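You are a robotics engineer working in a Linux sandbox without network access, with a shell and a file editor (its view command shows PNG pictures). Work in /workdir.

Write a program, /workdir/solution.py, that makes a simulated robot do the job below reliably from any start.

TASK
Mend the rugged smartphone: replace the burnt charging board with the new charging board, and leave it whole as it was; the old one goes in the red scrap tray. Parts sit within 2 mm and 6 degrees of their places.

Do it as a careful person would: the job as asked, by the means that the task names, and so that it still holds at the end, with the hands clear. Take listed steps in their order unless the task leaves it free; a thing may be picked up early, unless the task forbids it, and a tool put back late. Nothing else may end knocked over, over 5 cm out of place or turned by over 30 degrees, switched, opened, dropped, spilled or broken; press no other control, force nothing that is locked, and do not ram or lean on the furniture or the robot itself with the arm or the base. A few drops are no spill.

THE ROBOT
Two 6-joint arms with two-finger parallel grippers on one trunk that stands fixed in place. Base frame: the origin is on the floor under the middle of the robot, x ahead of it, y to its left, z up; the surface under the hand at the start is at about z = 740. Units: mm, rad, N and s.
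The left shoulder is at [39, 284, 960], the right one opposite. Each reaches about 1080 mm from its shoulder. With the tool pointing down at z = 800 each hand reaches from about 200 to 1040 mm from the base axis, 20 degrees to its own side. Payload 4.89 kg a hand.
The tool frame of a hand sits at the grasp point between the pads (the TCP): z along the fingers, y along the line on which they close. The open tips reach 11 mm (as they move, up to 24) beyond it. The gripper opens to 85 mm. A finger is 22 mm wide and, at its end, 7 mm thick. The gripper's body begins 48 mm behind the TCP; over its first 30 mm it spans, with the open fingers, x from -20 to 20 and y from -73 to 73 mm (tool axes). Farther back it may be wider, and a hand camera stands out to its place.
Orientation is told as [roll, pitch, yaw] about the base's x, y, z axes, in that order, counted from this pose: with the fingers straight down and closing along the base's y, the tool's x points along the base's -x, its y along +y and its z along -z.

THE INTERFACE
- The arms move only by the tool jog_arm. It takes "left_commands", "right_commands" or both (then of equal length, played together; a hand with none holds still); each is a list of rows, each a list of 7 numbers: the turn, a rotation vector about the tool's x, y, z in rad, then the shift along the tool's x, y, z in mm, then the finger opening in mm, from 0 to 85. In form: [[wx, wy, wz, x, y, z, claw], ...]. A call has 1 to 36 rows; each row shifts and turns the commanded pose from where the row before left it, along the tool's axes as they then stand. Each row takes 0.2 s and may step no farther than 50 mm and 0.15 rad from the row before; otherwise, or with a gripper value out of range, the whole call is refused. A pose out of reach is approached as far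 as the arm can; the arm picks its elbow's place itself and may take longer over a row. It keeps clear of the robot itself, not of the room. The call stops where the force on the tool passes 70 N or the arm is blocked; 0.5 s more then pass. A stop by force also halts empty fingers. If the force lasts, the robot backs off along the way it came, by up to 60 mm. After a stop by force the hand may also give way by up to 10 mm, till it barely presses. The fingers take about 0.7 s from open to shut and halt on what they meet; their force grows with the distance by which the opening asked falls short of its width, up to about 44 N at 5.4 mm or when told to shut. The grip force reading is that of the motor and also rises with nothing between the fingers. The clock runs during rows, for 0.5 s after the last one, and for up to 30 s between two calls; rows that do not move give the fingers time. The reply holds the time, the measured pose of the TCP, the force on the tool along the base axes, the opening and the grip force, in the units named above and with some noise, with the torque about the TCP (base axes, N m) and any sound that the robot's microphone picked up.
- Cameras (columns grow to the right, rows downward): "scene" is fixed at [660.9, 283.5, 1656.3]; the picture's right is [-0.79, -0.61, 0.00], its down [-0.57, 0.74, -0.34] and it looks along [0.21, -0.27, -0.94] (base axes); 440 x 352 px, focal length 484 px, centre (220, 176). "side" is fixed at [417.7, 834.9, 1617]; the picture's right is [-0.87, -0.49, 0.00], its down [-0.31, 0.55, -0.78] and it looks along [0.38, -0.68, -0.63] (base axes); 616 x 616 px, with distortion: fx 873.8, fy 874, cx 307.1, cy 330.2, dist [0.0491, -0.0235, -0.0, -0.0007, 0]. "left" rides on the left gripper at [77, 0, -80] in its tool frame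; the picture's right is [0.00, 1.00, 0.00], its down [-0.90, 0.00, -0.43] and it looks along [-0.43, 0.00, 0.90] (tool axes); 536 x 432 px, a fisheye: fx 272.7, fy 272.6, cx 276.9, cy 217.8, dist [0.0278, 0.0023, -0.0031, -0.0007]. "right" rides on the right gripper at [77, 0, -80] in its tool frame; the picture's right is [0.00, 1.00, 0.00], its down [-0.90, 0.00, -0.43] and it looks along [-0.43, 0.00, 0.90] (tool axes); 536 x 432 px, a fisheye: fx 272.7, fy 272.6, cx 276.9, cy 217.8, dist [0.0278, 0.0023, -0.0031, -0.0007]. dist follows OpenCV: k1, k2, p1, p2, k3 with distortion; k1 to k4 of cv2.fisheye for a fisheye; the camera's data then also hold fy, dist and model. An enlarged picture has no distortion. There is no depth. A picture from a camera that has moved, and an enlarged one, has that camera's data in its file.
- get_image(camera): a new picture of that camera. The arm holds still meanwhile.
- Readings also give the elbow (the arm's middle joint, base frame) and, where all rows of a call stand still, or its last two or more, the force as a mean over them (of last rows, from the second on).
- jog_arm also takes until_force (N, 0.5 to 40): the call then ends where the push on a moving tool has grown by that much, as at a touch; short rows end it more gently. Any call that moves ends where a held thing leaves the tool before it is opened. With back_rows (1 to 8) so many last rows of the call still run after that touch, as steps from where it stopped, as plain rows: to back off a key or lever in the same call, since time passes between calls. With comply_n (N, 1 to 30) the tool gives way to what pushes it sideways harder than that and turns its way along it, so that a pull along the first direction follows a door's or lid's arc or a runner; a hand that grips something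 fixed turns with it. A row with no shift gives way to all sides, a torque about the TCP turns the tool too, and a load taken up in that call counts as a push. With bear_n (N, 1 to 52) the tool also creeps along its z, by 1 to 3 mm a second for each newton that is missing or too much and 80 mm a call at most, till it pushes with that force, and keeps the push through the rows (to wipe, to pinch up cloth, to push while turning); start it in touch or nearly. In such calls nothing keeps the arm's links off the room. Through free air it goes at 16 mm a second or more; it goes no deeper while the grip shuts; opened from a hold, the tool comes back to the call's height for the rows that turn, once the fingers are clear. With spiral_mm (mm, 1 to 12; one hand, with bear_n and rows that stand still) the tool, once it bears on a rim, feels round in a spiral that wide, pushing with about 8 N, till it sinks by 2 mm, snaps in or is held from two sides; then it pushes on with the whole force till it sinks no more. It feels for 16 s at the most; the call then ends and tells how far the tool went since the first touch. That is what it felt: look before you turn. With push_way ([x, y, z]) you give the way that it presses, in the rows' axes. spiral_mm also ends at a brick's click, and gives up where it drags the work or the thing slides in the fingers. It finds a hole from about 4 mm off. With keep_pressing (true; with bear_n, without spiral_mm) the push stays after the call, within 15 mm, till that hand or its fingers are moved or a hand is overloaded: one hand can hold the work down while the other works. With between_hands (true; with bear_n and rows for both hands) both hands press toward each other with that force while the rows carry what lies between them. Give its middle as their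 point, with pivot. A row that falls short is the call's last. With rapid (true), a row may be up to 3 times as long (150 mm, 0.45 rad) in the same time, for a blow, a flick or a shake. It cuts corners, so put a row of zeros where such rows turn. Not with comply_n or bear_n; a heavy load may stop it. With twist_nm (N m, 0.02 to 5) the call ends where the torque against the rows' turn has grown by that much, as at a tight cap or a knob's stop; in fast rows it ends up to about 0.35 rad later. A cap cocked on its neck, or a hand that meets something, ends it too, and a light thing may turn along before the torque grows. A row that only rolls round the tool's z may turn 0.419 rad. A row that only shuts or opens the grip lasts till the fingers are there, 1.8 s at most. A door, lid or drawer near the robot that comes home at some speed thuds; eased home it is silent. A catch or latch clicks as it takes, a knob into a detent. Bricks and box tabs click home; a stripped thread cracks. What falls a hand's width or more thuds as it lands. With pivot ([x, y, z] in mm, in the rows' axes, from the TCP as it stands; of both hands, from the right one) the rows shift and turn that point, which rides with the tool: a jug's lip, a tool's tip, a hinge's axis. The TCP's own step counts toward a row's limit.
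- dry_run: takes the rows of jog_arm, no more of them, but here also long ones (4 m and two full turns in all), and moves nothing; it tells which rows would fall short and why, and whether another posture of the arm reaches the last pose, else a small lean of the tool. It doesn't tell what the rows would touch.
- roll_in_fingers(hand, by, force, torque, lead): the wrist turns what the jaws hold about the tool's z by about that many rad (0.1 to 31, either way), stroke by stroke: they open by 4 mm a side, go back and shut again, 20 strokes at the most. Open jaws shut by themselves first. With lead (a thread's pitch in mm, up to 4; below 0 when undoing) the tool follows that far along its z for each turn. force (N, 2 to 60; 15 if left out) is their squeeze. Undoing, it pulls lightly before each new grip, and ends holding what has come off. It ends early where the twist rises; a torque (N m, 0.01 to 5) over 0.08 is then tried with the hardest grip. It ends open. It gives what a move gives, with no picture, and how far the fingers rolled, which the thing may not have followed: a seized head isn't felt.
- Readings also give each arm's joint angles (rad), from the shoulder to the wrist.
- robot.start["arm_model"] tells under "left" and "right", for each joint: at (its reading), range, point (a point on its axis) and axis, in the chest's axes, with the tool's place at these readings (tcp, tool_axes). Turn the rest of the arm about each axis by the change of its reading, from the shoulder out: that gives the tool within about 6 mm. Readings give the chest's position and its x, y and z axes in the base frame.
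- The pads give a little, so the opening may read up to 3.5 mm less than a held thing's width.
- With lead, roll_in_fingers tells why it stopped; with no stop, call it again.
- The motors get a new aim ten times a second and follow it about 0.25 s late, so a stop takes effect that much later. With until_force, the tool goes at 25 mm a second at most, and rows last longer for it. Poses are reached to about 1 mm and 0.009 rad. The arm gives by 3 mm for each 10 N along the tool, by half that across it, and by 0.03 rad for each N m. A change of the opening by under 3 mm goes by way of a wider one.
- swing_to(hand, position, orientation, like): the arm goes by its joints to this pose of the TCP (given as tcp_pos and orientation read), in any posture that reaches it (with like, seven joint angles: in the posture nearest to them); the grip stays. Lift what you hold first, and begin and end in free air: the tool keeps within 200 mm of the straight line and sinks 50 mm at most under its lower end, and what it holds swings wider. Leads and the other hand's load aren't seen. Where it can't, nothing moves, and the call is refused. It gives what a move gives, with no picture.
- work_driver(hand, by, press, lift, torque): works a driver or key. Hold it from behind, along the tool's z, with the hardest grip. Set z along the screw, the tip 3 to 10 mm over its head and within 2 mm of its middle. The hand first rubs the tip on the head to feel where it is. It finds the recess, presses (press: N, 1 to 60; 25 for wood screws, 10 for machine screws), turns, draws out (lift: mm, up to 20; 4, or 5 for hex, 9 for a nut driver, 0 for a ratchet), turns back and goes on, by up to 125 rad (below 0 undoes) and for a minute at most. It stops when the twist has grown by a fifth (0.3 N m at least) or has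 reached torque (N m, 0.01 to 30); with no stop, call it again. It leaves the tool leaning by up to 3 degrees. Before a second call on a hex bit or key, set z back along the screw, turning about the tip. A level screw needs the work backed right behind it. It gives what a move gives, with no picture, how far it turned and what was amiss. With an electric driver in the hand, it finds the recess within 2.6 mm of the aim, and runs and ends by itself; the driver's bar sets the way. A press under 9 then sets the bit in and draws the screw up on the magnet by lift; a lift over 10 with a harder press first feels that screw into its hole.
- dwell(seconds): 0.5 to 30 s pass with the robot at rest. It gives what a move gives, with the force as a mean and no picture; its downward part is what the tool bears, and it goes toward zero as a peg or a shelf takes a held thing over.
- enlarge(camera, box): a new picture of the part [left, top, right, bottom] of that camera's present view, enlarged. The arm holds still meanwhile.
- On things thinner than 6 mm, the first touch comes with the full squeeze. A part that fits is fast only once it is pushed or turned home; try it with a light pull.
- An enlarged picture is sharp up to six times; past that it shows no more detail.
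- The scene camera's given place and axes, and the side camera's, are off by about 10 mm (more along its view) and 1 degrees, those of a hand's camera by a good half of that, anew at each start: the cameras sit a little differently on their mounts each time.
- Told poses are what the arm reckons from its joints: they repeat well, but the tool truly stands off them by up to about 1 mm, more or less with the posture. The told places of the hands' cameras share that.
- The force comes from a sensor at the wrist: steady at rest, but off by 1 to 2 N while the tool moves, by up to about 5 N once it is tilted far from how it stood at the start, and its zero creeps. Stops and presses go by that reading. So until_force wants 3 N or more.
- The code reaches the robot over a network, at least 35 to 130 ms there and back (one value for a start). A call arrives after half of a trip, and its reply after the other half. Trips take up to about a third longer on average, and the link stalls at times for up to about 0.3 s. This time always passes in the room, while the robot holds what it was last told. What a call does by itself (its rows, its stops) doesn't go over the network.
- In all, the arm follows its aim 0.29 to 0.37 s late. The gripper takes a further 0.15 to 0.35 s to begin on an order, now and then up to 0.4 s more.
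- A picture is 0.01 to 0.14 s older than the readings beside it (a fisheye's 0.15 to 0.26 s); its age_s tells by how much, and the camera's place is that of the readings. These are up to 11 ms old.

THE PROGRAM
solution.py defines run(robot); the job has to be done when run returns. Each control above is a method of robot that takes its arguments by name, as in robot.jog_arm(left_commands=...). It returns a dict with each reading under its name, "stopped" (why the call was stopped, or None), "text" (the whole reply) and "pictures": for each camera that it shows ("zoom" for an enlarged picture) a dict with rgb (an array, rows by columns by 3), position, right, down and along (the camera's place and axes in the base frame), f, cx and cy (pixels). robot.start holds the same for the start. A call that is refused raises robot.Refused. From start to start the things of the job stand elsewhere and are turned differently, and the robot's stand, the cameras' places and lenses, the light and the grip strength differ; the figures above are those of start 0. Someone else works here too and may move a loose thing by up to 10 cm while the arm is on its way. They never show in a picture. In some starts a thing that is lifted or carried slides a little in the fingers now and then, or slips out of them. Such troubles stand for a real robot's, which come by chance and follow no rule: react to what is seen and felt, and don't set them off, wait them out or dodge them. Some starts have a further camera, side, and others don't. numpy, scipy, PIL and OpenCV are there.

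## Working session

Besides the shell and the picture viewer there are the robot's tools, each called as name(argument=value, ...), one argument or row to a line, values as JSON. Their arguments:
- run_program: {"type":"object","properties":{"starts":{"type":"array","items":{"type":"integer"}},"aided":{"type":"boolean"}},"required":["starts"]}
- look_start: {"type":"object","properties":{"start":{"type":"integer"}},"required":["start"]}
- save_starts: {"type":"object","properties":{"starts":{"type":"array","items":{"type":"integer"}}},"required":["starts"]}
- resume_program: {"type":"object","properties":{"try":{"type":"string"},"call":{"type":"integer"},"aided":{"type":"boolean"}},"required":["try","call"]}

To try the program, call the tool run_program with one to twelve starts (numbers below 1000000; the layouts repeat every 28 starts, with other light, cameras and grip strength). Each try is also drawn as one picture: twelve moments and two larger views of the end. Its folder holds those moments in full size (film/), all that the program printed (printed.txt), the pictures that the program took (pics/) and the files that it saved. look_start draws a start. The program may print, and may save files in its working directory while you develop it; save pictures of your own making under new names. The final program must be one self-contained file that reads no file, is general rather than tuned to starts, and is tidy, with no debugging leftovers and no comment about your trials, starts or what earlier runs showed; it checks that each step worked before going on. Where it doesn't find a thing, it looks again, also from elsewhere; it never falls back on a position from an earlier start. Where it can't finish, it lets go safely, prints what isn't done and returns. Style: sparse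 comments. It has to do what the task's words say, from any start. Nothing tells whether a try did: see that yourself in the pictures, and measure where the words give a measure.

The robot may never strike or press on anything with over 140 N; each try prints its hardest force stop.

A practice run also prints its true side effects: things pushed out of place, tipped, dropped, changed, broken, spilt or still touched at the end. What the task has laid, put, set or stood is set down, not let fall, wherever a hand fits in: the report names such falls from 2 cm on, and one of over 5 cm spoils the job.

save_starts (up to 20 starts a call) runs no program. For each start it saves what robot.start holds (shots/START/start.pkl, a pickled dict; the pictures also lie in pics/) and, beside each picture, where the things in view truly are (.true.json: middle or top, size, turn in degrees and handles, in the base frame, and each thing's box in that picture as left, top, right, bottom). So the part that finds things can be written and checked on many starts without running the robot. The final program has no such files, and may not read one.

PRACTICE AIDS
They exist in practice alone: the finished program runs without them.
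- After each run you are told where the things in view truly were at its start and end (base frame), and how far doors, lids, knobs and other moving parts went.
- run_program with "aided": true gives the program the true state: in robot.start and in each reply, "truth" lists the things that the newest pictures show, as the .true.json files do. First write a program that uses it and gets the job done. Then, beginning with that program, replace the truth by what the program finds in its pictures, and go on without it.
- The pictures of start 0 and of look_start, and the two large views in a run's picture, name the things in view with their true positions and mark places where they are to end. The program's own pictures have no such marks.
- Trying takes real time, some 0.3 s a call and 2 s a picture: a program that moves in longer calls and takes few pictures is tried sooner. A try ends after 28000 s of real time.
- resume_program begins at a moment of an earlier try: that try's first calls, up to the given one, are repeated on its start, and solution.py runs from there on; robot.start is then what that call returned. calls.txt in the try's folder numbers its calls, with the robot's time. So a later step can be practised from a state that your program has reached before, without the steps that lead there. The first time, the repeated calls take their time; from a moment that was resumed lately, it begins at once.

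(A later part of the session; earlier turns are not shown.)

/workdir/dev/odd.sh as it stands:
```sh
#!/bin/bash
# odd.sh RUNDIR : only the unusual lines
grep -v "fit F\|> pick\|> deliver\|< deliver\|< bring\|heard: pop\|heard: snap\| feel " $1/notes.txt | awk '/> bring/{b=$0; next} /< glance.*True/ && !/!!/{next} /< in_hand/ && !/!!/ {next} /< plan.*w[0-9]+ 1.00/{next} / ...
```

run_program(
  starts=[1,2,4,5,7,8,10,12,15,16,18,19],
  aided=true,
)

```text
start 1: the program ran to its end; ended at 1113 s after 549 calls; force stops 0; side effects: none; picture: runs/025_start1/film.png
truly, at the start (base frame, mm): charging board middle [706.0, 1.0, 753.0], turned -82.0 degrees; back cover middle [837.0, 100.0, 774.0], turned -90.0 degrees; rugged phone frame middle [837.0, 100.0, 763.0], turned -90.0 degrees; camera module middle [878.0, 112.0, 768.0], turned -90.0 degrees; corner guard middle [897.0, 123.0, 774.0], turned -90.0 degrees; corner guard middle [897.0, 77.0, 774.0], turned -90.0 degrees; corner guard middle [777.0, 123.0, 774.0], turned -90.0 degrees; corner guard middle [777.0, 77.0, 774.0], turned -90.0 degrees; red scrap tray top [962.0, -70.0, 744.0], turned -90.0 degrees; yellow lead middle [731.0, -467.0, 742.0]; cover rest middle [797.0, 345.0, 745.0], turned -90.0 degrees; spares rest middle [706.0, 1.0, 745.0], turned -82.0 degrees; pin block middle [872.0, -90.0, 745.0], turned -90.0 degrees; yellow small plug middle [849.0, -444.0, 744.0], turned -90.0 degrees; yellow wide plug middle [849.0, -492.0, 744.0], turned -90.0 degrees
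truly, at the end (base frame, mm): phone battery middle [831.0, 100.0, 761.0], turned -90.0 degrees; charging board middle [706.0, 1.0, 753.0], turned -82.0 degrees; back cover middle [797.0, 343.0, 756.0], turned -90.0 degrees; rugged phone frame middle [837.0, 100.0, 763.0], turned -90.0 degrees; main board middle [876.0, 100.0, 761.0], turned -90.0 degrees; camera module middle [878.0, 112.0, 768.0], turned -90.0 degrees; loudspeaker middle [784.0, 100.0, 768.0], turned -90.0 degrees; link cable middle [802.0, 12.0, 742.0], turned -85.0 degrees; corner guard middle [873.0, -70.0, 751.0], turned -90.0 degrees; corner guard middle [872.0, -30.0, 751.0], turned -90.0 degrees; corner guard middle [872.0, -150.0, 751.0], turned -100.0 degrees; corner guard middle [872.0, -110.0, 751.0], turned -90.0 degrees; burnt charging board middle [788.0, 100.0, 762.0], turned -90.0 degrees; red scrap tray top [962.0, -70.0, 744.0], turned -90.0 degrees; scrap tray middle [962.0, -70.0, 752.0], turned -90.0 degrees; pin block middle [872.0, -90.0, 745.0], turned -90.0 degrees
Not done: take out the loudspeaker, and all that follows (the loudspeaker would not stay in its place).
calls 549 t 1113.0 cpu 167 drops 7

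start 2: the program ran to its end; ended at 304 s after 157 calls; force stops 0; side effects: none; picture: runs/025_start2/film.png
truly, at the start (base frame, mm): charging board middle [715.0, 37.0, 753.0], turned -59.0 degrees; back cover middle [837.0, 150.0, 774.0], turned -90.0 degrees; rugged phone frame middle [837.0, 150.0, 763.0], turned -90.0 degrees; camera module middle [878.0, 162.0, 768.0], turned -90.0 degrees; corner guard middle [897.0, 173.0, 774.0], turned -90.0 degrees; corner guard middle [897.0, 127.0, 774.0], turned -90.0 degrees; corner guard middle [777.0, 173.0, 774.0], turned -90.0 degrees; corner guard middle [777.0, 127.0, 774.0], turned -90.0 degrees; red scrap tray top [962.0, -20.0, 744.0], turned -90.0 degrees; cover rest middle [797.0, 395.0, 745.0], turned -90.0 degrees; spares rest middle [715.0, 37.0, 745.0], turned -59.0 degrees; pin block middle [872.0, -40.0, 745.0], turned -90.0 degrees
truly, at the end (base frame, mm): charging board middle [715.0, 37.0, 753.0], turned -59.0 degrees; back cover middle [837.0, 150.0, 774.0], turned -90.0 degrees; rugged phone frame middle [837.0, 150.0, 763.0], turned -90.0 degrees; camera module middle [878.0, 162.0, 768.0], turned -90.0 degrees; corner guard middle [914.0, 13.0, 751.0], turned 22.0 degrees; corner guard middle [871.0, 20.0, 751.0], turned 177.0 degrees; corner guard middle [777.0, 173.0, 774.0], turned -90.0 degrees; corner guard middle [777.0, 127.0, 774.0], turned -90.0 degrees; red scrap tray top [962.0, -20.0, 744.0], turned -90.0 degrees; pin block middle [872.0, -40.0, 745.0], turned -90.0 degrees; scrap tray middle [962.0, -20.0, 752.0], turned -90.0 degrees; spares rest middle [715.0, 37.0, 745.0], turned -59.0 degrees; leaflet middle [1146.0, 104.0, 873.0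], turned -94.0 degrees; loan phone middle [976.0, -355.0, 773.0], turned -90.0 degrees; cover rest middle [797.0, 395.0, 745.0], turned -90.0 degrees
Not done: take out the corner guard 2, and all that follows (the fingers cannot get at the corner guard 2).
calls 157 t 304.3 cpu 44 drops 2

start 4: the program ran to its end; ended at 1283 s after 680 calls; force stops 0; side effects: none; picture: runs/025_start4/film.png
truly, at the start (base frame, mm): charging board middle [604.0, -20.0, 753.0], turned -95.0 degrees; back cover middle [787.0, 50.0, 774.0], turned -90.0 degrees; rugged phone frame middle [787.0, 50.0, 763.0], turned -90.0 degrees; camera module middle [828.0, 62.0, 768.0], turned -90.0 degrees; corner guard middle [847.0, 73.0, 774.0], turned -90.0 degrees; corner guard middle [847.0, 27.0, 774.0], turned -90.0 degrees; corner guard middle [727.0, 73.0, 774.0], turned -90.0 degrees; corner guard middle [727.0, 27.0, 774.0], turned -90.0 degrees; red scrap tray top [723.0, -183.0, 744.0], turned 23.0 degrees; scrap tray middle [723.0, -183.0, 752.0], turned 23.0 degrees; pin block middle [822.0, -140.0, 745.0], turned -90.0 degrees; cover rest middle [747.0, 295.0, 745.0], turned -90.0 degrees; yellow small plug middle [799.0, -494.0, 744.0], turned -90.0 degrees; yellow lead middle [681.0, -517.0, 742.0]; loan phone middle [926.0, -455.0, 773.0], turned -90.0 degrees; spares rest middle [604.0, -20.0, 745.0], turned -95.0 degrees
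truly, at the end (base frame, mm): phone battery middle [781.0, 50.0, 761.0], turned -90.0 degrees; charging board middle [738.0, 50.0, 762.0], turned 90.0 degrees; back cover middle [747.0, 295.0, 756.0], turned -90.0 degrees; rugged phone frame middle [787.0, 50.0, 763.0], turned -90.0 degrees; main board middle [826.0, 50.0, 761.0], turned -90.0 degrees; camera module middle [828.0, 62.0, 768.0], turned -90.0 degrees; loudspeaker middle [733.0, 50.0, 768.0], turned -91.0 degrees; link cable middle [856.0, 173.0, 742.0], turned -91.0 degrees; corner guard middle [822.0, -120.0, 751.0], turned 0.0 degrees; corner guard middle [822.0, -81.0, 751.0], turned -90.0 degrees; corner guard middle [822.0, -200.0, 751.0], turned -100.0 degrees; corner guard middle [822.0, -160.0, 751.0], turned -90.0 degrees; burnt charging board middle [722.0, -183.0, 746.0], turned -106.0 degrees; red scrap tray top [723.0, -183.0, 744.0], turned 23.0 degrees; cover rest middle [747.0, 295.0, 745.0], turned -90.0 degrees; leaflet middle [1072.0, 38.0, 873.0], turned -97.0 degrees
Not done: put in the link cable, and all that follows (the link cable would not stay in its place).
calls 680 t 1282.6 cpu 158 drops 8

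start 5: the program ran to its end; ended at 998 s after 578 calls; force stops 0; side effects: none; picture: runs/025_start5/film.png
truly, at the start (base frame, mm): charging board middle [709.0, 16.0, 753.0], turned -55.0 degrees; back cover middle [837.0, 100.0, 774.0], turned -90.0 degrees; rugged phone frame middle [837.0, 100.0, 763.0], turned -90.0 degrees; camera module middle [878.0, 112.0, 768.0], turned -90.0 degrees; corner guard middle [897.0, 123.0, 774.0], turned -90.0 degrees; corner guard middle [897.0, 77.0, 774.0], turned -90.0 degrees; corner guard middle [777.0, 123.0, 774.0], turned -90.0 degrees; corner guard middle [777.0, 77.0, 774.0], turned -90.0 degrees; red scrap tray top [962.0, -70.0, 744.0], turned -90.0 degrees; spares rest middle [709.0, 16.0, 745.0], turned -55.0 degrees; cover rest middle [797.0, 345.0, 745.0], turned -90.0 degrees; pin block middle [872.0, -90.0, 745.0], turned -90.0 degrees
truly, at the end (base frame, mm): phone battery middle [831.0, 99.0, 761.0], turned -90.0 degrees; charging board middle [788.0, 100.0, 762.0], turned -91.0 degrees; back cover middle [837.0, 100.0, 774.0], turned -90.0 degrees; rugged phone frame middle [837.0, 100.0, 763.0], turned -90.0 degrees; main board middle [876.0, 100.0, 761.0], turned -90.0 degrees; camera module middle [878.0, 112.0, 768.0], turned -90.0 degrees; loudspeaker middle [784.0, 100.0, 766.0], turned -90.0 degrees; link cable middle [830.0, 95.0, 767.0], turned -90.0 degrees; corner guard middle [897.0, 123.0, 774.0], turned -90.0 degrees; corner guard middle [897.0, 77.0, 774.0], turned 0.0 degrees; corner guard middle [777.0, 123.0, 774.0], turned -91.0 degrees; corner guard middle [777.0, 77.0, 774.0], turned -90.0 degrees; burnt charging board middle [962.0, -70.0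, 746.0], turned -100.0 degrees; red scrap tray top [962.0, -70.0, 744.0], turned -90.0 degrees; scrap tray middle [962.0, -70.0, 752.0], turned -90.0 degrees; pin block middle [872.0, -90.0, 745.0], turned -90.0 degrees
Done: the new charging board is in, the phone is closed and the burnt board is in the scrap tray.
calls 578 t 997.5 cpu 101 drops 8

start 7: the program ran to its end; ended at 969 s after 498 calls; force stops 0; side effects: none; picture: runs/025_start7/film.png
truly, at the start (base frame, mm): charging board middle [760.0, 60.0, 753.0], turned -91.0 degrees; back cover middle [787.0, 150.0, 774.0], turned -90.0 degrees; rugged phone frame middle [787.0, 150.0, 763.0], turned -90.0 degrees; camera module middle [828.0, 162.0, 768.0], turned -90.0 degrees; corner guard middle [847.0, 173.0, 774.0], turned -90.0 degrees; corner guard middle [847.0, 127.0, 774.0], turned -90.0 degrees; corner guard middle [727.0, 173.0, 774.0], turned -90.0 degrees; corner guard middle [727.0, 127.0, 774.0], turned -90.0 degrees; red scrap tray top [633.0, 151.0, 744.0], turned 5.0 degrees; cover rest middle [747.0, 395.0, 745.0], turned -90.0 degrees; pin block middle [822.0, -40.0, 745.0], turned -90.0 degrees; scrap tray middle [633.0, 151.0, 752.0], turned 5.0 degrees; spares rest middle [760.0, 60.0, 745.0], turned -91.0 degrees; yellow lead middle [681.0, -417.0, 742.0]; yellow small plug middle [799.0, -394.0, 744.0], turned -90.0 degrees; loan phone middle [926.0, -355.0, 773.0], turned -90.0 degrees
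truly, at the end (base frame, mm): phone battery middle [781.0, 150.0, 761.0], turned -90.0 degrees; charging board middle [760.0, 60.0, 753.0], turned -91.0 degrees; back cover middle [747.0, 394.0, 756.0], turned -90.0 degrees; rugged phone frame middle [787.0, 150.0, 763.0], turned -90.0 degrees; main board middle [826.0, 150.0, 761.0], turned -90.0 degrees; camera module middle [828.0, 162.0, 768.0], turned -90.0 degrees; loudspeaker middle [733.0, 150.0, 768.0], turned -91.0 degrees; link cable middle [827.0, 274.0, 742.0], turned -90.0 degrees; corner guard middle [822.0, -20.0, 751.0], turned -90.0 degrees; corner guard middle [822.0, 20.0, 751.0], turned -91.0 degrees; corner guard middle [822.0, -100.0, 751.0], turned -90.0 degrees; corner guard middle [822.0, -60.0, 751.0], turned 0.0 degrees; burnt charging board middle [738.0, 150.0, 762.0], turned -90.0 degrees; red scrap tray top [633.0, 151.0, 744.0], turned 5.0 degrees; scrap tray middle [633.0, 151.0, 752.0], turned 5.0 degrees; spares rest middle [760.0, 60.0, 745.0], turned -91.0 degrees
Not done: take out the loudspeaker, and all that follows (the loudspeaker would not stay in its place).
calls 498 t 968.9 cpu 134 drops 6

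start 8: the program ran to its end; ended at 1131 s after 619 calls; force stops 0; side effects: none; picture: runs/025_start8/film.png
truly, at the start (base frame, mm): charging board middle [727.0, 8.0, 753.0], turned -87.0 degrees; back cover middle [787.0, 150.0, 774.0], turned -90.0 degrees; rugged phone frame middle [787.0, 150.0, 763.0], turned -90.0 degrees; camera module middle [828.0, 162.0, 768.0], turned -90.0 degrees; corner guard middle [847.0, 173.0, 774.0], turned -90.0 degrees; corner guard middle [847.0, 127.0, 774.0], turned -90.0 degrees; corner guard middle [727.0, 173.0, 774.0], turned -90.0 degrees; corner guard middle [727.0, 127.0, 774.0], turned -90.0 degrees; red scrap tray top [912.0, -20.0, 744.0], turned -90.0 degrees; cover rest middle [747.0, 395.0, 745.0], turned -90.0 degrees; spares rest middle [727.0, 8.0, 745.0], turned -87.0 degrees; pin block middle [822.0, -40.0, 745.0], turned -90.0 degrees
truly, at the end (base frame, mm): phone battery middle [781.0, 150.0, 761.0], turned -90.0 degrees; charging board middle [738.0, 150.0, 762.0], turned -90.0 degrees; back cover middle [787.0, 150.0, 774.0], turned -90.0 degrees; rugged phone frame middle [787.0, 150.0, 763.0], turned -90.0 degrees; main board middle [826.0, 150.0, 761.0], turned -90.0 degrees; camera module middle [828.0, 162.0, 768.0], turned -90.0 degrees; loudspeaker middle [734.0, 150.0, 766.0], turned -90.0 degrees; link cable middle [780.0, 145.0, 767.0], turned -90.0 degrees; corner guard middle [847.0, 173.0, 774.0], turned 90.0 degrees; corner guard middle [847.0, 127.0, 774.0], turned -90.0 degrees; corner guard middle [727.0, 173.0, 774.0], turned -90.0 degrees; corner guard middle [727.0, 127.0, 774.0], turned -90.0 degrees; burnt charging board middle [912.0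, -20.0, 746.0], turned -89.0 degrees; red scrap tray top [912.0, -20.0, 744.0], turned -90.0 degrees; scrap tray middle [912.0, -20.0, 752.0], turned -90.0 degrees; pin block middle [822.0, -40.0, 745.0], turned -90.0 degrees
Done: the new charging board is in, the phone is closed and the burnt board is in the scrap tray.
calls 619 t 1130.6 cpu 121 drops 8

start 10: the program ran to its end; ended at 1154 s after 614 calls; force stops 0; side effects: none; picture: runs/025_start10/film.png
truly, at the start (base frame, mm): charging board middle [657.0, 33.0, 753.0], turned -66.0 degrees; back cover middle [837.0, 100.0, 774.0], turned -90.0 degrees; rugged phone frame middle [837.0, 100.0, 763.0], turned -90.0 degrees; camera module middle [878.0, 112.0, 768.0], turned -90.0 degrees; corner guard middle [897.0, 123.0, 774.0], turned -90.0 degrees; corner guard middle [897.0, 77.0, 774.0], turned -90.0 degrees; corner guard middle [777.0, 123.0, 774.0], turned -90.0 degrees; corner guard middle [777.0, 77.0, 774.0], turned -90.0 degrees; red scrap tray top [962.0, -70.0, 744.0], turned -90.0 degrees; cover rest middle [797.0, 345.0, 745.0], turned -90.0 degrees; spares rest middle [657.0, 33.0, 745.0], turned -66.0 degrees
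truly, at the end (base frame, mm): phone battery middle [831.0, 100.0, 761.0], turned -90.0 degrees; charging board middle [788.0, 100.0, 762.0], turned -90.0 degrees; back cover middle [837.0, 100.0, 774.0], turned -90.0 degrees; rugged phone frame middle [837.0, 100.0, 763.0], turned -90.0 degrees; main board middle [876.0, 100.0, 761.0], turned -90.0 degrees; camera module middle [878.0, 112.0, 768.0], turned -90.0 degrees; loudspeaker middle [784.0, 100.0, 766.0], turned -90.0 degrees; link cable middle [830.0, 95.0, 767.0], turned -90.0 degrees; corner guard middle [897.0, 123.0, 774.0], turned -91.0 degrees; corner guard middle [897.0, 77.0, 774.0], turned -90.0 degrees; corner guard middle [777.0, 123.0, 774.0], turned -90.0 degrees; corner guard middle [777.0, 77.0, 774.0], turned -90.0 degrees; burnt charging board middle [962.0, -70.0, 746.0], turned -99.0 degrees; red scrap tray top [962.0, -70.0, 744.0], turned -90.0 degrees; scrap tray middle [962.0, -70.0, 752.0], turned -90.0 degrees; pin block middle [872.0, -91.0, 745.0], turned -90.0 degrees
Done: the new charging board is in, the phone is closed and the burnt board is in the scrap tray.
calls 614 t 1154.0 cpu 133 drops 8

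start 12: the program ran to its end; ended at 970 s after 504 calls; force stops 0; side effects: none; picture: runs/025_start12/film.png
truly, at the start (base frame, mm): charging board middle [728.0, -101.0, 753.0], turned -96.0 degrees; back cover middle [837.0, 50.0, 774.0], turned -90.0 degrees; rugged phone frame middle [837.0, 50.0, 763.0], turned -90.0 degrees; camera module middle [878.0, 62.0, 768.0], turned -90.0 degrees; corner guard middle [897.0, 73.0, 774.0], turned -90.0 degrees; corner guard middle [897.0, 27.0, 774.0], turned -90.0 degrees; corner guard middle [777.0, 73.0, 774.0], turned -90.0 degrees; corner guard middle [777.0, 27.0, 774.0], turned -90.0 degrees; red scrap tray top [962.0, -120.0, 744.0], turned -90.0 degrees; cover rest middle [797.0, 295.0, 745.0], turned -90.0 degrees; spares rest middle [728.0, -101.0, 745.0], turned -96.0 degrees; yellow lead middle [731.0, -517.0, 742.0]; pin block middle [872.0, -140.0, 745.0], turned -90.0 degrees
truly, at the end (base frame, mm): phone battery middle [831.0, 50.0, 761.0], turned -90.0 degrees; charging board middle [728.0, -101.0, 753.0], turned -96.0 degrees; back cover middle [797.0, 295.0, 756.0], turned -90.0 degrees; rugged phone frame middle [837.0, 50.0, 763.0], turned -90.0 degrees; main board middle [876.0, 49.0, 761.0], turned -90.0 degrees; camera module middle [878.0, 61.0, 768.0], turned -89.0 degrees; loudspeaker middle [783.0, 50.0, 768.0], turned -90.0 degrees; link cable middle [886.0, 174.0, 742.0], turned -90.0 degrees; corner guard middle [872.0, -120.0, 751.0], turned -90.0 degrees; corner guard middle [872.0, -80.0, 751.0], turned -90.0 degrees; corner guard middle [873.0, -200.0, 751.0], turned -120.0 degrees; corner guard middle [872.0, -160.0, 751.0], turned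 -111.0 degrees; burnt charging board middle [788.0, 50.0, 762.0], turned -90.0 degrees; red scrap tray top [962.0, -120.0, 744.0], turned -90.0 degrees; scrap tray middle [962.0, -120.0, 752.0], turned -90.0 degrees; pin block middle [872.0, -140.0, 745.0], turned -90.0 degrees
Not done: take out the loudspeaker, and all that follows (the loudspeaker would not stay in its place).
calls 504 t 969.7 cpu 127 drops 4

start 15: the program ran to its end; ended at 1312 s after 721 calls; force stops 0; side effects: none; picture: runs/025_start15/film.png
truly, at the start (base frame, mm): charging board middle [616.0, -2.0, 753.0], turned -56.0 degrees; back cover middle [787.0, 100.0, 774.0], turned -90.0 degrees; rugged phone frame middle [787.0, 100.0, 763.0], turned -90.0 degrees; camera module middle [828.0, 112.0, 768.0], turned -90.0 degrees; corner guard middle [847.0, 123.0, 774.0], turned -90.0 degrees; corner guard middle [847.0, 77.0, 774.0], turned -90.0 degrees; corner guard middle [727.0, 123.0, 774.0], turned -90.0 degrees; corner guard middle [727.0, 77.0, 774.0], turned -90.0 degrees; red scrap tray top [912.0, -70.0, 744.0], turned -90.0 degrees; cover rest middle [747.0, 345.0, 745.0], turned -90.0 degrees; spares rest middle [616.0, -2.0, 745.0], turned -56.0 degrees; pin block middle [822.0, -90.0, 745.0], turned -90.0 degrees; yellow lead middle [681.0, -467.0, 742.0]
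truly, at the end (base frame, mm): phone battery middle [781.0, 100.0, 761.0], turned -90.0 degrees; charging board middle [738.0, 99.0, 762.0], turned -90.0 degrees; back cover middle [787.0, 100.0, 774.0], turned -90.0 degrees; rugged phone frame middle [787.0, 100.0, 763.0], turned -90.0 degrees; main board middle [826.0, 100.0, 761.0], turned -90.0 degrees; camera module middle [828.0, 112.0, 768.0], turned -90.0 degrees; loudspeaker middle [734.0, 100.0, 766.0], turned -91.0 degrees; link cable middle [780.0, 95.0, 767.0], turned -90.0 degrees; corner guard middle [847.0, 123.0, 774.0], turned 0.0 degrees; corner guard middle [847.0, 77.0, 774.0], turned 0.0 degrees; corner guard middle [727.0, 123.0, 774.0], turned -90.0 degrees; corner guard middle [727.0, 76.0, 774.0], turned -91.0 degrees; burnt charging board middle [912.0, -70.0, 746.0], turned -100.0 degrees; red scrap tray top [912.0, -70.0, 744.0], turned -90.0 degrees; scrap tray middle [912.0, -70.0, 752.0], turned -90.0 degrees; pin block middle [822.0, -90.0, 745.0], turned -90.0 degrees
Done: the new charging board is in, the phone is closed and the burnt board is in the scrap tray.
calls 721 t 1312.3 cpu 138 drops 8

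start 16: the program ran to its end; ended at 695 s after 359 calls; force stops 0; side effects: none; picture: runs/025_start16/film.png
truly, at the start (base frame, mm): charging board middle [729.0, -54.0, 753.0], turned -84.0 degrees; back cover middle [837.0, 100.0, 774.0], turned -90.0 degrees; rugged phone frame middle [837.0, 100.0, 763.0], turned -90.0 degrees; camera module middle [878.0, 112.0, 768.0], turned -90.0 degrees; corner guard middle [897.0, 123.0, 774.0], turned -90.0 degrees; corner guard middle [897.0, 77.0, 774.0], turned -90.0 degrees; corner guard middle [777.0, 123.0, 774.0], turned -90.0 degrees; corner guard middle [777.0, 77.0, 774.0], turned -90.0 degrees; red scrap tray top [962.0, -70.0, 744.0], turned -90.0 degrees; spares rest middle [729.0, -54.0, 745.0], turned -84.0 degrees; yellow lead middle [731.0, -467.0, 742.0]; cover rest middle [797.0, 345.0, 745.0], turned -90.0 degrees
truly, at the end (base frame, mm): phone battery middle [831.0, 100.0, 761.0], turned -90.0 degrees; charging board middle [729.0, -54.0, 753.0], turned -84.0 degrees; back cover middle [798.0, 345.0, 756.0], turned -90.0 degrees; rugged phone frame middle [837.0, 100.0, 763.0], turned -90.0 degrees; main board middle [876.0, 100.0, 761.0], turned -90.0 degrees; camera module middle [878.0, 112.0, 768.0], turned -90.0 degrees; loudspeaker middle [788.0, 85.0, 765.0], turned -58.0 degrees; link cable middle [862.0, 221.0, 742.0], turned -90.0 degrees; corner guard middle [872.0, -70.0, 751.0], turned -90.0 degrees; corner guard middle [872.0, -30.0, 751.0], turned -90.0 degrees; corner guard middle [872.0, -150.0, 751.0], turned 0.0 degrees; corner guard middle [872.0, -110.0, 751.0], turned -91.0 degrees; burnt charging board middle [788.0, 100.0, 762.0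], turned -90.0 degrees; red scrap tray top [962.0, -70.0, 744.0], turned -90.0 degrees; spares rest middle [729.0, -54.0, 745.0], turned -84.0 degrees; pin block middle [872.0, -90.0, 745.0], turned -90.0 degrees
Not done: take out the loudspeaker, and all that follows (the fingers cannot get at the loudspeaker).
calls 359 t 694.9 cpu 83 drops 3

start 18: the program ran to its end; ended at 983 s after 494 calls; force stops 0; side effects: none; picture: runs/025_start18/film.png
truly, at the start (base frame, mm): charging board middle [604.0, -9.0, 753.0], turned -74.0 degrees; back cover middle [737.0, 100.0, 774.0], turned -90.0 degrees; rugged phone frame middle [737.0, 100.0, 763.0], turned -90.0 degrees; camera module middle [778.0, 112.0, 768.0], turned -90.0 degrees; corner guard middle [797.0, 123.0, 774.0], turned -90.0 degrees; corner guard middle [797.0, 77.0, 774.0], turned -90.0 degrees; corner guard middle [677.0, 123.0, 774.0], turned -90.0 degrees; corner guard middle [677.0, 77.0, 774.0], turned -90.0 degrees; red scrap tray top [862.0, -70.0, 744.0], turned -90.0 degrees; cover rest middle [697.0, 345.0, 745.0], turned -90.0 degrees; spares rest middle [604.0, -9.0, 745.0], turned -74.0 degrees; pin block middle [772.0, -90.0, 745.0], turned -90.0 degrees; yellow lead middle [631.0, -467.0, 742.0]; scrap tray middle [862.0, -70.0, 752.0], turned -90.0 degrees
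truly, at the end (base frame, mm): phone battery middle [731.0, 100.0, 761.0], turned -90.0 degrees; charging board middle [604.0, -9.0, 753.0], turned -74.0 degrees; back cover middle [697.0, 346.0, 756.0], turned -90.0 degrees; rugged phone frame middle [737.0, 100.0, 763.0], turned -90.0 degrees; main board middle [776.0, 100.0, 761.0], turned -90.0 degrees; camera module middle [778.0, 112.0, 768.0], turned -90.0 degrees; loudspeaker middle [696.0, 115.0, 766.0], turned -83.0 degrees; link cable middle [709.0, 35.0, 742.0], turned -90.0 degrees; corner guard middle [772.0, -69.0, 751.0], turned -90.0 degrees; corner guard middle [771.0, -30.0, 751.0], turned -90.0 degrees; corner guard middle [772.0, -151.0, 751.0], turned -1.0 degrees; corner guard middle [772.0, -111.0, 751.0], turned -90.0 degrees; burnt charging board middle [688.0, 100.0, 762.0], turned -90.0 degrees; red scrap tray top [862.0, -70.0, 744.0], turned -90.0 degrees; spares rest middle [604.0, -9.0, 745.0], turned -74.0 degrees; pin block middle [772.0, -90.0, 745.0], turned -90.0 degrees
Not done: take out the loudspeaker, and all that follows (the fingers cannot get at the loudspeaker).
calls 494 t 982.6 cpu 143 drops 6

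start 19: the program ran to its end; ended at 1223 s after 670 calls; force stops 0; side effects: none; picture: runs/025_start19/film.png
truly, at the start (base frame, mm): charging board middle [649.0, 1.0, 753.0], turned -91.0 degrees; back cover middle [787.0, 100.0, 774.0], turned -90.0 degrees; rugged phone frame middle [787.0, 100.0, 763.0], turned -90.0 degrees; camera module middle [828.0, 112.0, 768.0], turned -90.0 degrees; corner guard middle [847.0, 123.0, 774.0], turned -90.0 degrees; corner guard middle [847.0, 77.0, 774.0], turned -90.0 degrees; corner guard middle [727.0, 123.0, 774.0], turned -90.0 degrees; corner guard middle [727.0, 77.0, 774.0], turned -90.0 degrees; red scrap tray top [912.0, -70.0, 744.0], turned -90.0 degrees; spares rest middle [649.0, 1.0, 745.0], turned -91.0 degrees; cover rest middle [747.0, 345.0, 745.0], turned -90.0 degrees; pin block middle [822.0, -90.0, 745.0], turned -90.0 degrees; scrap tray middle [912.0, -70.0, 752.0], turned -90.0 degrees; yellow lead middle [681.0, -467.0, 742.0]; yellow small plug middle [799.0, -444.0, 744.0], turned -90.0 degrees; loan phone middle [926.0, -405.0, 773.0], turned -90.0 degrees
truly, at the end (base frame, mm): phone battery middle [781.0, 100.0, 761.0], turned -90.0 degrees; charging board middle [738.0, 100.0, 762.0], turned -90.0 degrees; back cover middle [787.0, 100.0, 774.0], turned -90.0 degrees; rugged phone frame middle [787.0, 100.0, 763.0], turned -90.0 degrees; main board middle [826.0, 100.0, 761.0], turned -90.0 degrees; camera module middle [828.0, 112.0, 768.0], turned -90.0 degrees; loudspeaker middle [734.0, 100.0, 766.0], turned -91.0 degrees; link cable middle [780.0, 95.0, 767.0], turned -90.0 degrees; corner guard middle [847.0, 123.0, 774.0], turned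 180.0 degrees; corner guard middle [847.0, 77.0, 774.0], turned -90.0 degrees; corner guard middle [727.0, 123.0, 774.0], turned -89.0 degrees; corner guard middle [727.0, 77.0, 774.0], turned 0.0 degrees; burnt charging board middle [912.0, -70.0, 746.0], turned -90.0 degrees; red scrap tray top [912.0, -70.0, 744.0], turned -90.0 degrees; scrap tray middle [912.0, -70.0, 752.0], turned -90.0 degrees; pin block middle [822.0, -90.0, 745.0], turned -90.0 degrees
Done: the new charging board is in, the phone is closed and the burnt board is in the scrap tray.
calls 670 t 1223.2 cpu 132 drops 8
```

```bash
cd /workdir
cat > dev/drops.sh <<'EOF'
#!/bin/bash
# one line per drop and per result of a search
grep "DROP\|held thing\|< examine\|< find\|x bring\|x find\|< plan\|< pick   \|> press" $1/notes.txt | grep -v "w[0-9]* 1.00" | awk '/DROP|held thing/{p=1} p' | sed 's/  */ /g; s/corner guard/guard/; s/charging //; s/cpu.*//' | cut -d' ' -f2,5- | cut -c1-${2:-150}
EOF
chmod +x dev/drops.sh; for k in 1 2; do echo == $k; dev/drops.sh runs/025_start$k | head -44; done
```

```text
== 1
79 #### DROP guard 3 row 10 of 17
91 < examine True [844.2 -55.3 745.1|-3 -2 -1] err [-0.8, -0.3, -0.4] true [845.0, -55.0, 747.0] yaw 0.0 tilt 0 (mine -1 3) 
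91 < find [844.2 -55.3 745.1|-3 -2 -1] err [-0.8, -0.3, -0.4] true [845.0, -55.0, 747.0] yaw 0.0 tilt 0 (mine -1 3) 
138 #### DROP back cover row 5 of 19
150 < examine True [828.2 178.0 746.8|-13 -0 0] err [0.2, -0.8, -1.3] true [828.0, 180.0, 753.0] yaw 0.0 tilt 15 (mine 0 13) 
150 < find [828.2 178.0 746.8|-13 -0 0] err [0.2, -0.8, -1.3] true [828.0, 180.0, 753.0] yaw 0.0 tilt 15 (mine 0 13) 
157 #### DROP back cover row 10 of 16
169 < examine True [804.1 296.5 750.3|0 -0 -3] err [0.1, -0.5, -0.7] true [804.0, 297.0, 756.0] yaw -2.0 tilt 0 (mine -3 0) 
169 < find [804.1 296.5 750.3|0 -0 -3] err [0.1, -0.5, -0.7] true [804.0, 297.0, 756.0] yaw -2.0 tilt 0 (mine -3 0) 
183 #### DROP at hover
195 < examine True [796.7 342.6 750.3|-0 -0 -0] err [-0.3, -0.4, -0.7] true [797.0, 343.0, 756.0] yaw 0.0 tilt 0 (mine -0 0) 
195 < find [796.7 342.6 750.3|-0 -0 -0] err [-0.3, -0.4, -0.7] true [797.0, 343.0, 756.0] yaw 0.0 tilt 0 (mine -0 0) 
205 #### DROP link cable row 0 of 13
217 < examine True [829.5 94.5 765.2|-2 0 -1] err [-0.5, -0.4, -0.8] true [830.0, 95.0, 768.0] yaw 0.0 tilt 0 (mine -1 2) 
217 < find [829.5 94.5 765.2|-2 0 -1] err [-0.5, -0.4, -0.8] true [830.0, 95.0, 768.0] yaw 0.0 tilt 0 (mine -1 2) 
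224 #### DROP link cable row 7 of 13
236 < examine True [801.9 11.9 739.4|-1 0 4] err [-0.1, -0.1, -0.6] true [802.0, 12.0, 742.0] yaw 5.0 tilt 0 (mine 4 1) 
236 < find [801.9 11.9 739.4|-1 0 4] err [-0.1, -0.1, -0.6] true [802.0, 12.0, 742.0] yaw 5.0 tilt 0 (mine 4 1) 
248 #### DROP loudspeaker row 1 of 11
260 < examine False [782.7 99.8 763.5|0 -0 -0] !!err [-1.3, -0.2, -2.0] true [784.0, 100.0, 768.0] yaw 0.0 tilt 0 (mine -0 0) 
266 < examine False [782.7 99.8 763.5|0 -0 -0] !!err [-1.3, -0.2, -2.0] true [784.0, 100.0, 768.0] yaw 0.0 tilt 0 (mine -0 0) 
276 < examine False [782.7 99.8 763.5|0 -0 -0] !!err [-1.3, -0.2, -2.0] true [784.0, 100.0, 768.0] yaw 0.0 tilt 0 (mine -0 0) 
286 < examine False [782.7 99.8 763.5|0 -0 -0] !!err [-1.3, -0.2, -2.0] true [784.0, 100.0, 768.0] yaw 0.0 tilt 0 (mine -0 0) 
292 < examine False [782.7 99.8 763.5|0 -0 -0] !!err [-1.3, -0.2, -2.0] true [784.0, 100.0, 768.0] yaw 0.0 tilt 0 (mine -0 0) 
302 < examine True [831.7 75.6 768.8|91 83 -52] !!err [47.7, -26.6, -0.3] true [784.0, 100.0, 768.0] yaw 0.0 tilt 0 (mine -92 116) 
302 < find [831.7 75.6 768.8|91 83 -52] !!err [47.7, -26.6, -0.3] true [784.0, 100.0, 768.0] yaw 0.0 tilt 0 (mine -92 116) 
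304 < plan loudspeaker (G([-29.3 0.0 2.5|-69 -69 69] w5 0.85) P(mat) [814.7 -34.4 6.0|69 69 -69]) 
316 < pick 
322 < examine True [832.0 75.6 768.8|88 87 -55] !!err [48.0, -26.7, -0.3] true [784.0, 100.0, 768.0] yaw 0.0 tilt 0 (mine -90 115) 
324 < plan loudspeaker (G([-27.0 0.0 1.3|-0 -99 -0] w26 0.55) P(mat) [815.0 -34.4 4.7|0 51 0]) 
332 < pick 
338 < examine True [826.7 76.7 772.0|58 57 -76] !!err [42.7, -25.7, 4.7] true [784.0, 100.0, 768.0] yaw 0.0 tilt 0 (mine -90 74) 
340 < plan loudspeaker (G([-19.5 0.0 12.4|0 -63 0] w26 0.95) P(mat) [815.7 -36.3 4.7|0 51 0]) 
350 < pick 
356 < examine True [822.6 77.0 772.7|56 58 -78] !!err [38.6, -25.4, 5.4] true [784.0, 100.0, 768.0] yaw 0.0 tilt 0 (mine -91 74) 
358 < plan loudspeaker (G([-18.5 0.0 15.9|-82 0 160] w26 0.88) P(mat) [814.6 -36.0 4.7|-77 0 162]) 
364 < pick 
370 < examine True [819.1 76.9 772.4|57 58 -76] !!err [35.1, -25.5, 5.1] true [784.0, 100.0, 768.0] yaw 0.0 tilt 0 (mine -90 74) 
372 < plan loudspeaker (G([-19.6 0.0 11.7|-117 0 137] w26 0.95) P(mat) [814.1 -36.1 4.7|40 40 -83]) 
378 < pick 
384 < examine True [818.8 76.7 772.0|57 57 -76] !!err [34.7, -25.7, 4.7] true [784.0, 100.0, 768.0] yaw 0.0 tilt 0 (mine -90 74) 
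386 < plan loudspeaker (G([-19.5 0.0 12.4|0 -63 0] w26 0.55) P(mat) [813.8 -36.3 4.7|0 51 0]) 
397 < pick 
403 < examine True [814.1 76.6 772.5|57 57 -76] !!err [30.0, -25.8, 5.2] true [784.0, 100.0, 768.0] yaw 0.0 tilt 0 (mine -90 74) 
== 2
43 #### DROP guard 1 row 4 of 11
55 < examine True [882.1 71.4 746.5|-91 0 -8] err [0.2, -0.1, -0.6] true [882.0, 73.0, 747.0] yaw 19.0 tilt 90 (mine -106 91) 
55 < find [882.1 71.4 746.5|-91 0 -8] err [0.2, -0.1, -0.6] true [882.0, 73.0, 747.0] yaw 19.0 tilt 90 (mine -106 91) 
57 < plan guard 1 (G([-0.0 -22.2 8.0|63 -63 73] w15 0.94) P(mat) [826.1 57.4 5.8|-40 40 -83]) 
82 < examine True [825.3 57.7 743.9|-35 36 -83] err [0.4, 0.7, -1.0] true [826.0, 57.0, 746.0] yaw 270.0 tilt 47 (mine -86 46) 
84 < plan guard 1 (G([-0.0 -7.2 27.1|28 -28 87] w15 0.82) P(pin block) [0.0 0.0 0.0|-0 -0 -90]) 
125 #### DROP guard 2 row 9 of 15
137 < examine True [900.6 3.7 744.2|-14 44 31] err [0.5, 0.3, -0.8] true [901.0, 4.0, 746.0] yaw -57.0 tilt 47 (mine 33 46) 
137 < find [900.6 3.7 744.2|-14 44 31] err [0.5, 0.3, -0.8] true [901.0, 4.0, 746.0] yaw -57.0 tilt 47 (mine 33 46) 
139 < plan guard 2 (G([-27.9 0.0 16.5|0 -81 0] w12 0.35) P(mat) [820.6 4.7 5.8|0 51 0]) 
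146 . the held thing left the tool; the commanded pose is now the [894.2, -0.0, 775.9] [-1.9, 0.3, 0.4] 0.0
148 < pick 
154 < examine True [912.9 13.4 751.1|-26 144 1] err [-0.3, 0.5, -1.2] true [914.0, 13.0, 751.0] yaw 112.0 tilt 144 (mine 19 146) 
156 < plan guard 2 
156 x bring Stuck('the fingers cannot get at the guard 2')
```

```bash
cd /workdir && ls dev runs && cat dev/mk.sh && wc -l dev/p*.py dev/h.py && cat dev/p0.py
```

```text
dev:
a1.py
base.py
c1.py
c2.py
col.py
drops.sh
ds.py
dump.py
e1.py
e2.py
e3.py
h.py
kin.py
m.py
mk.sh
mont.py
odd.sh
p0.py
p1.py
p2.py
p3.py
show3.py
t0.py
t1.py
t2.py
t3.py
t4.py
t5.py
t6.py
t7.py
t8.py
u.py
v0.py

runs:
003_start0
004_start0
005_start0
006_start18
007_start18
008_start18
009_start18
010_start18
011_start18
012_start18
013_start18
014_start1
015_start0
015_start13
015_start15
015_start24
015_start3
015_start9
016_start15
016_start3
016_start9
017_start0
018_start0
019_start0
019_start3
020_start1
020_start10
020_start2
020_start4
020_start5
020_start6
020_start7
020_start9
021_start4
022_start7
023_start0
024_start1
024_start11
024_start13
024_start14
024_start17
024_start20
024_start22
024_start3
024_start4
024_start5
024_start6
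024_start9
025_start1
025_start10
025_start12
025_start15
025_start16
025_start18
025_start19
025_start2
025_start4
025_start5
025_start7
025_start8
#!/bin/bash
# mk.sh final | mk.sh [MOST] [CHANCE dict] [SEED]
cd /workdir
{ cat dev/p0.py; cat dev/p1.py; echo; cat dev/p2.py; echo; cat dev/p3.py; } > tmp/plain.py
if [ "$1" = final ]; then cp tmp/plain.py solution.py; else
{ cat tmp/plain.py; echo; echo "MOST, CHANCE, SEED = ${1:-0}, ${2:-{\}}, ${3:-0}"; cat dev/h.py; } > solution.py; fi
python3 -m py_compile solution.py && wc -l solution.py
   53 dev/p0.py
  273 dev/p1.py
  192 dev/p2.py
  496 dev/p3.py
  167 dev/h.py
 1181 total
import itertools
import math
from collections import namedtuple

import cv2
import numpy as np
from scipy.ndimage import gaussian_filter1d, maximum_filter
from scipy.optimize import least_squares
from scipy.spatial.transform import Rotation

inv, norm, rad = np.linalg.inv, np.linalg.norm, math.radians
DOWN = np.diag([-1.0, 1.0, -1.0, 1.0])


# Poses are 4 x 4 matrices, in mm.

def shift(x=0.0, y=0.0, z=0.0):
    T = np.eye(4)
    T[:3, 3] = x, y, z
    return T


def turn(x=0.0, y=0.0, z=0.0):
    T = np.eye(4)
    T[:3, :3] = cv2.Rodrigues(np.array([x, y, z], float))[0]
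    return T


def spin(T):
    return Rotation.from_matrix(T[:3, :3]).as_rotvec()


def heading(T):
    return np.arctan2(-T[..., 0, 1], T[..., 1, 1])


def tilt(T):
    return np.arccos(np.clip(T[..., 2, 2], -1, 1))


def apply(T, points):
    return points @ T[:3, :3].T + T[:3, 3]


def apart(A, B):
    return norm(A[:3, 3] - B[:3, 3])


def tip(opening):
    """How far the finger tips reach beyond the TCP."""
    return np.interp(opening, [0, 15, 30, 45, 60, 85], [24.2, 24.5, 23.6, 21.9, 19.0, 11.1])
```

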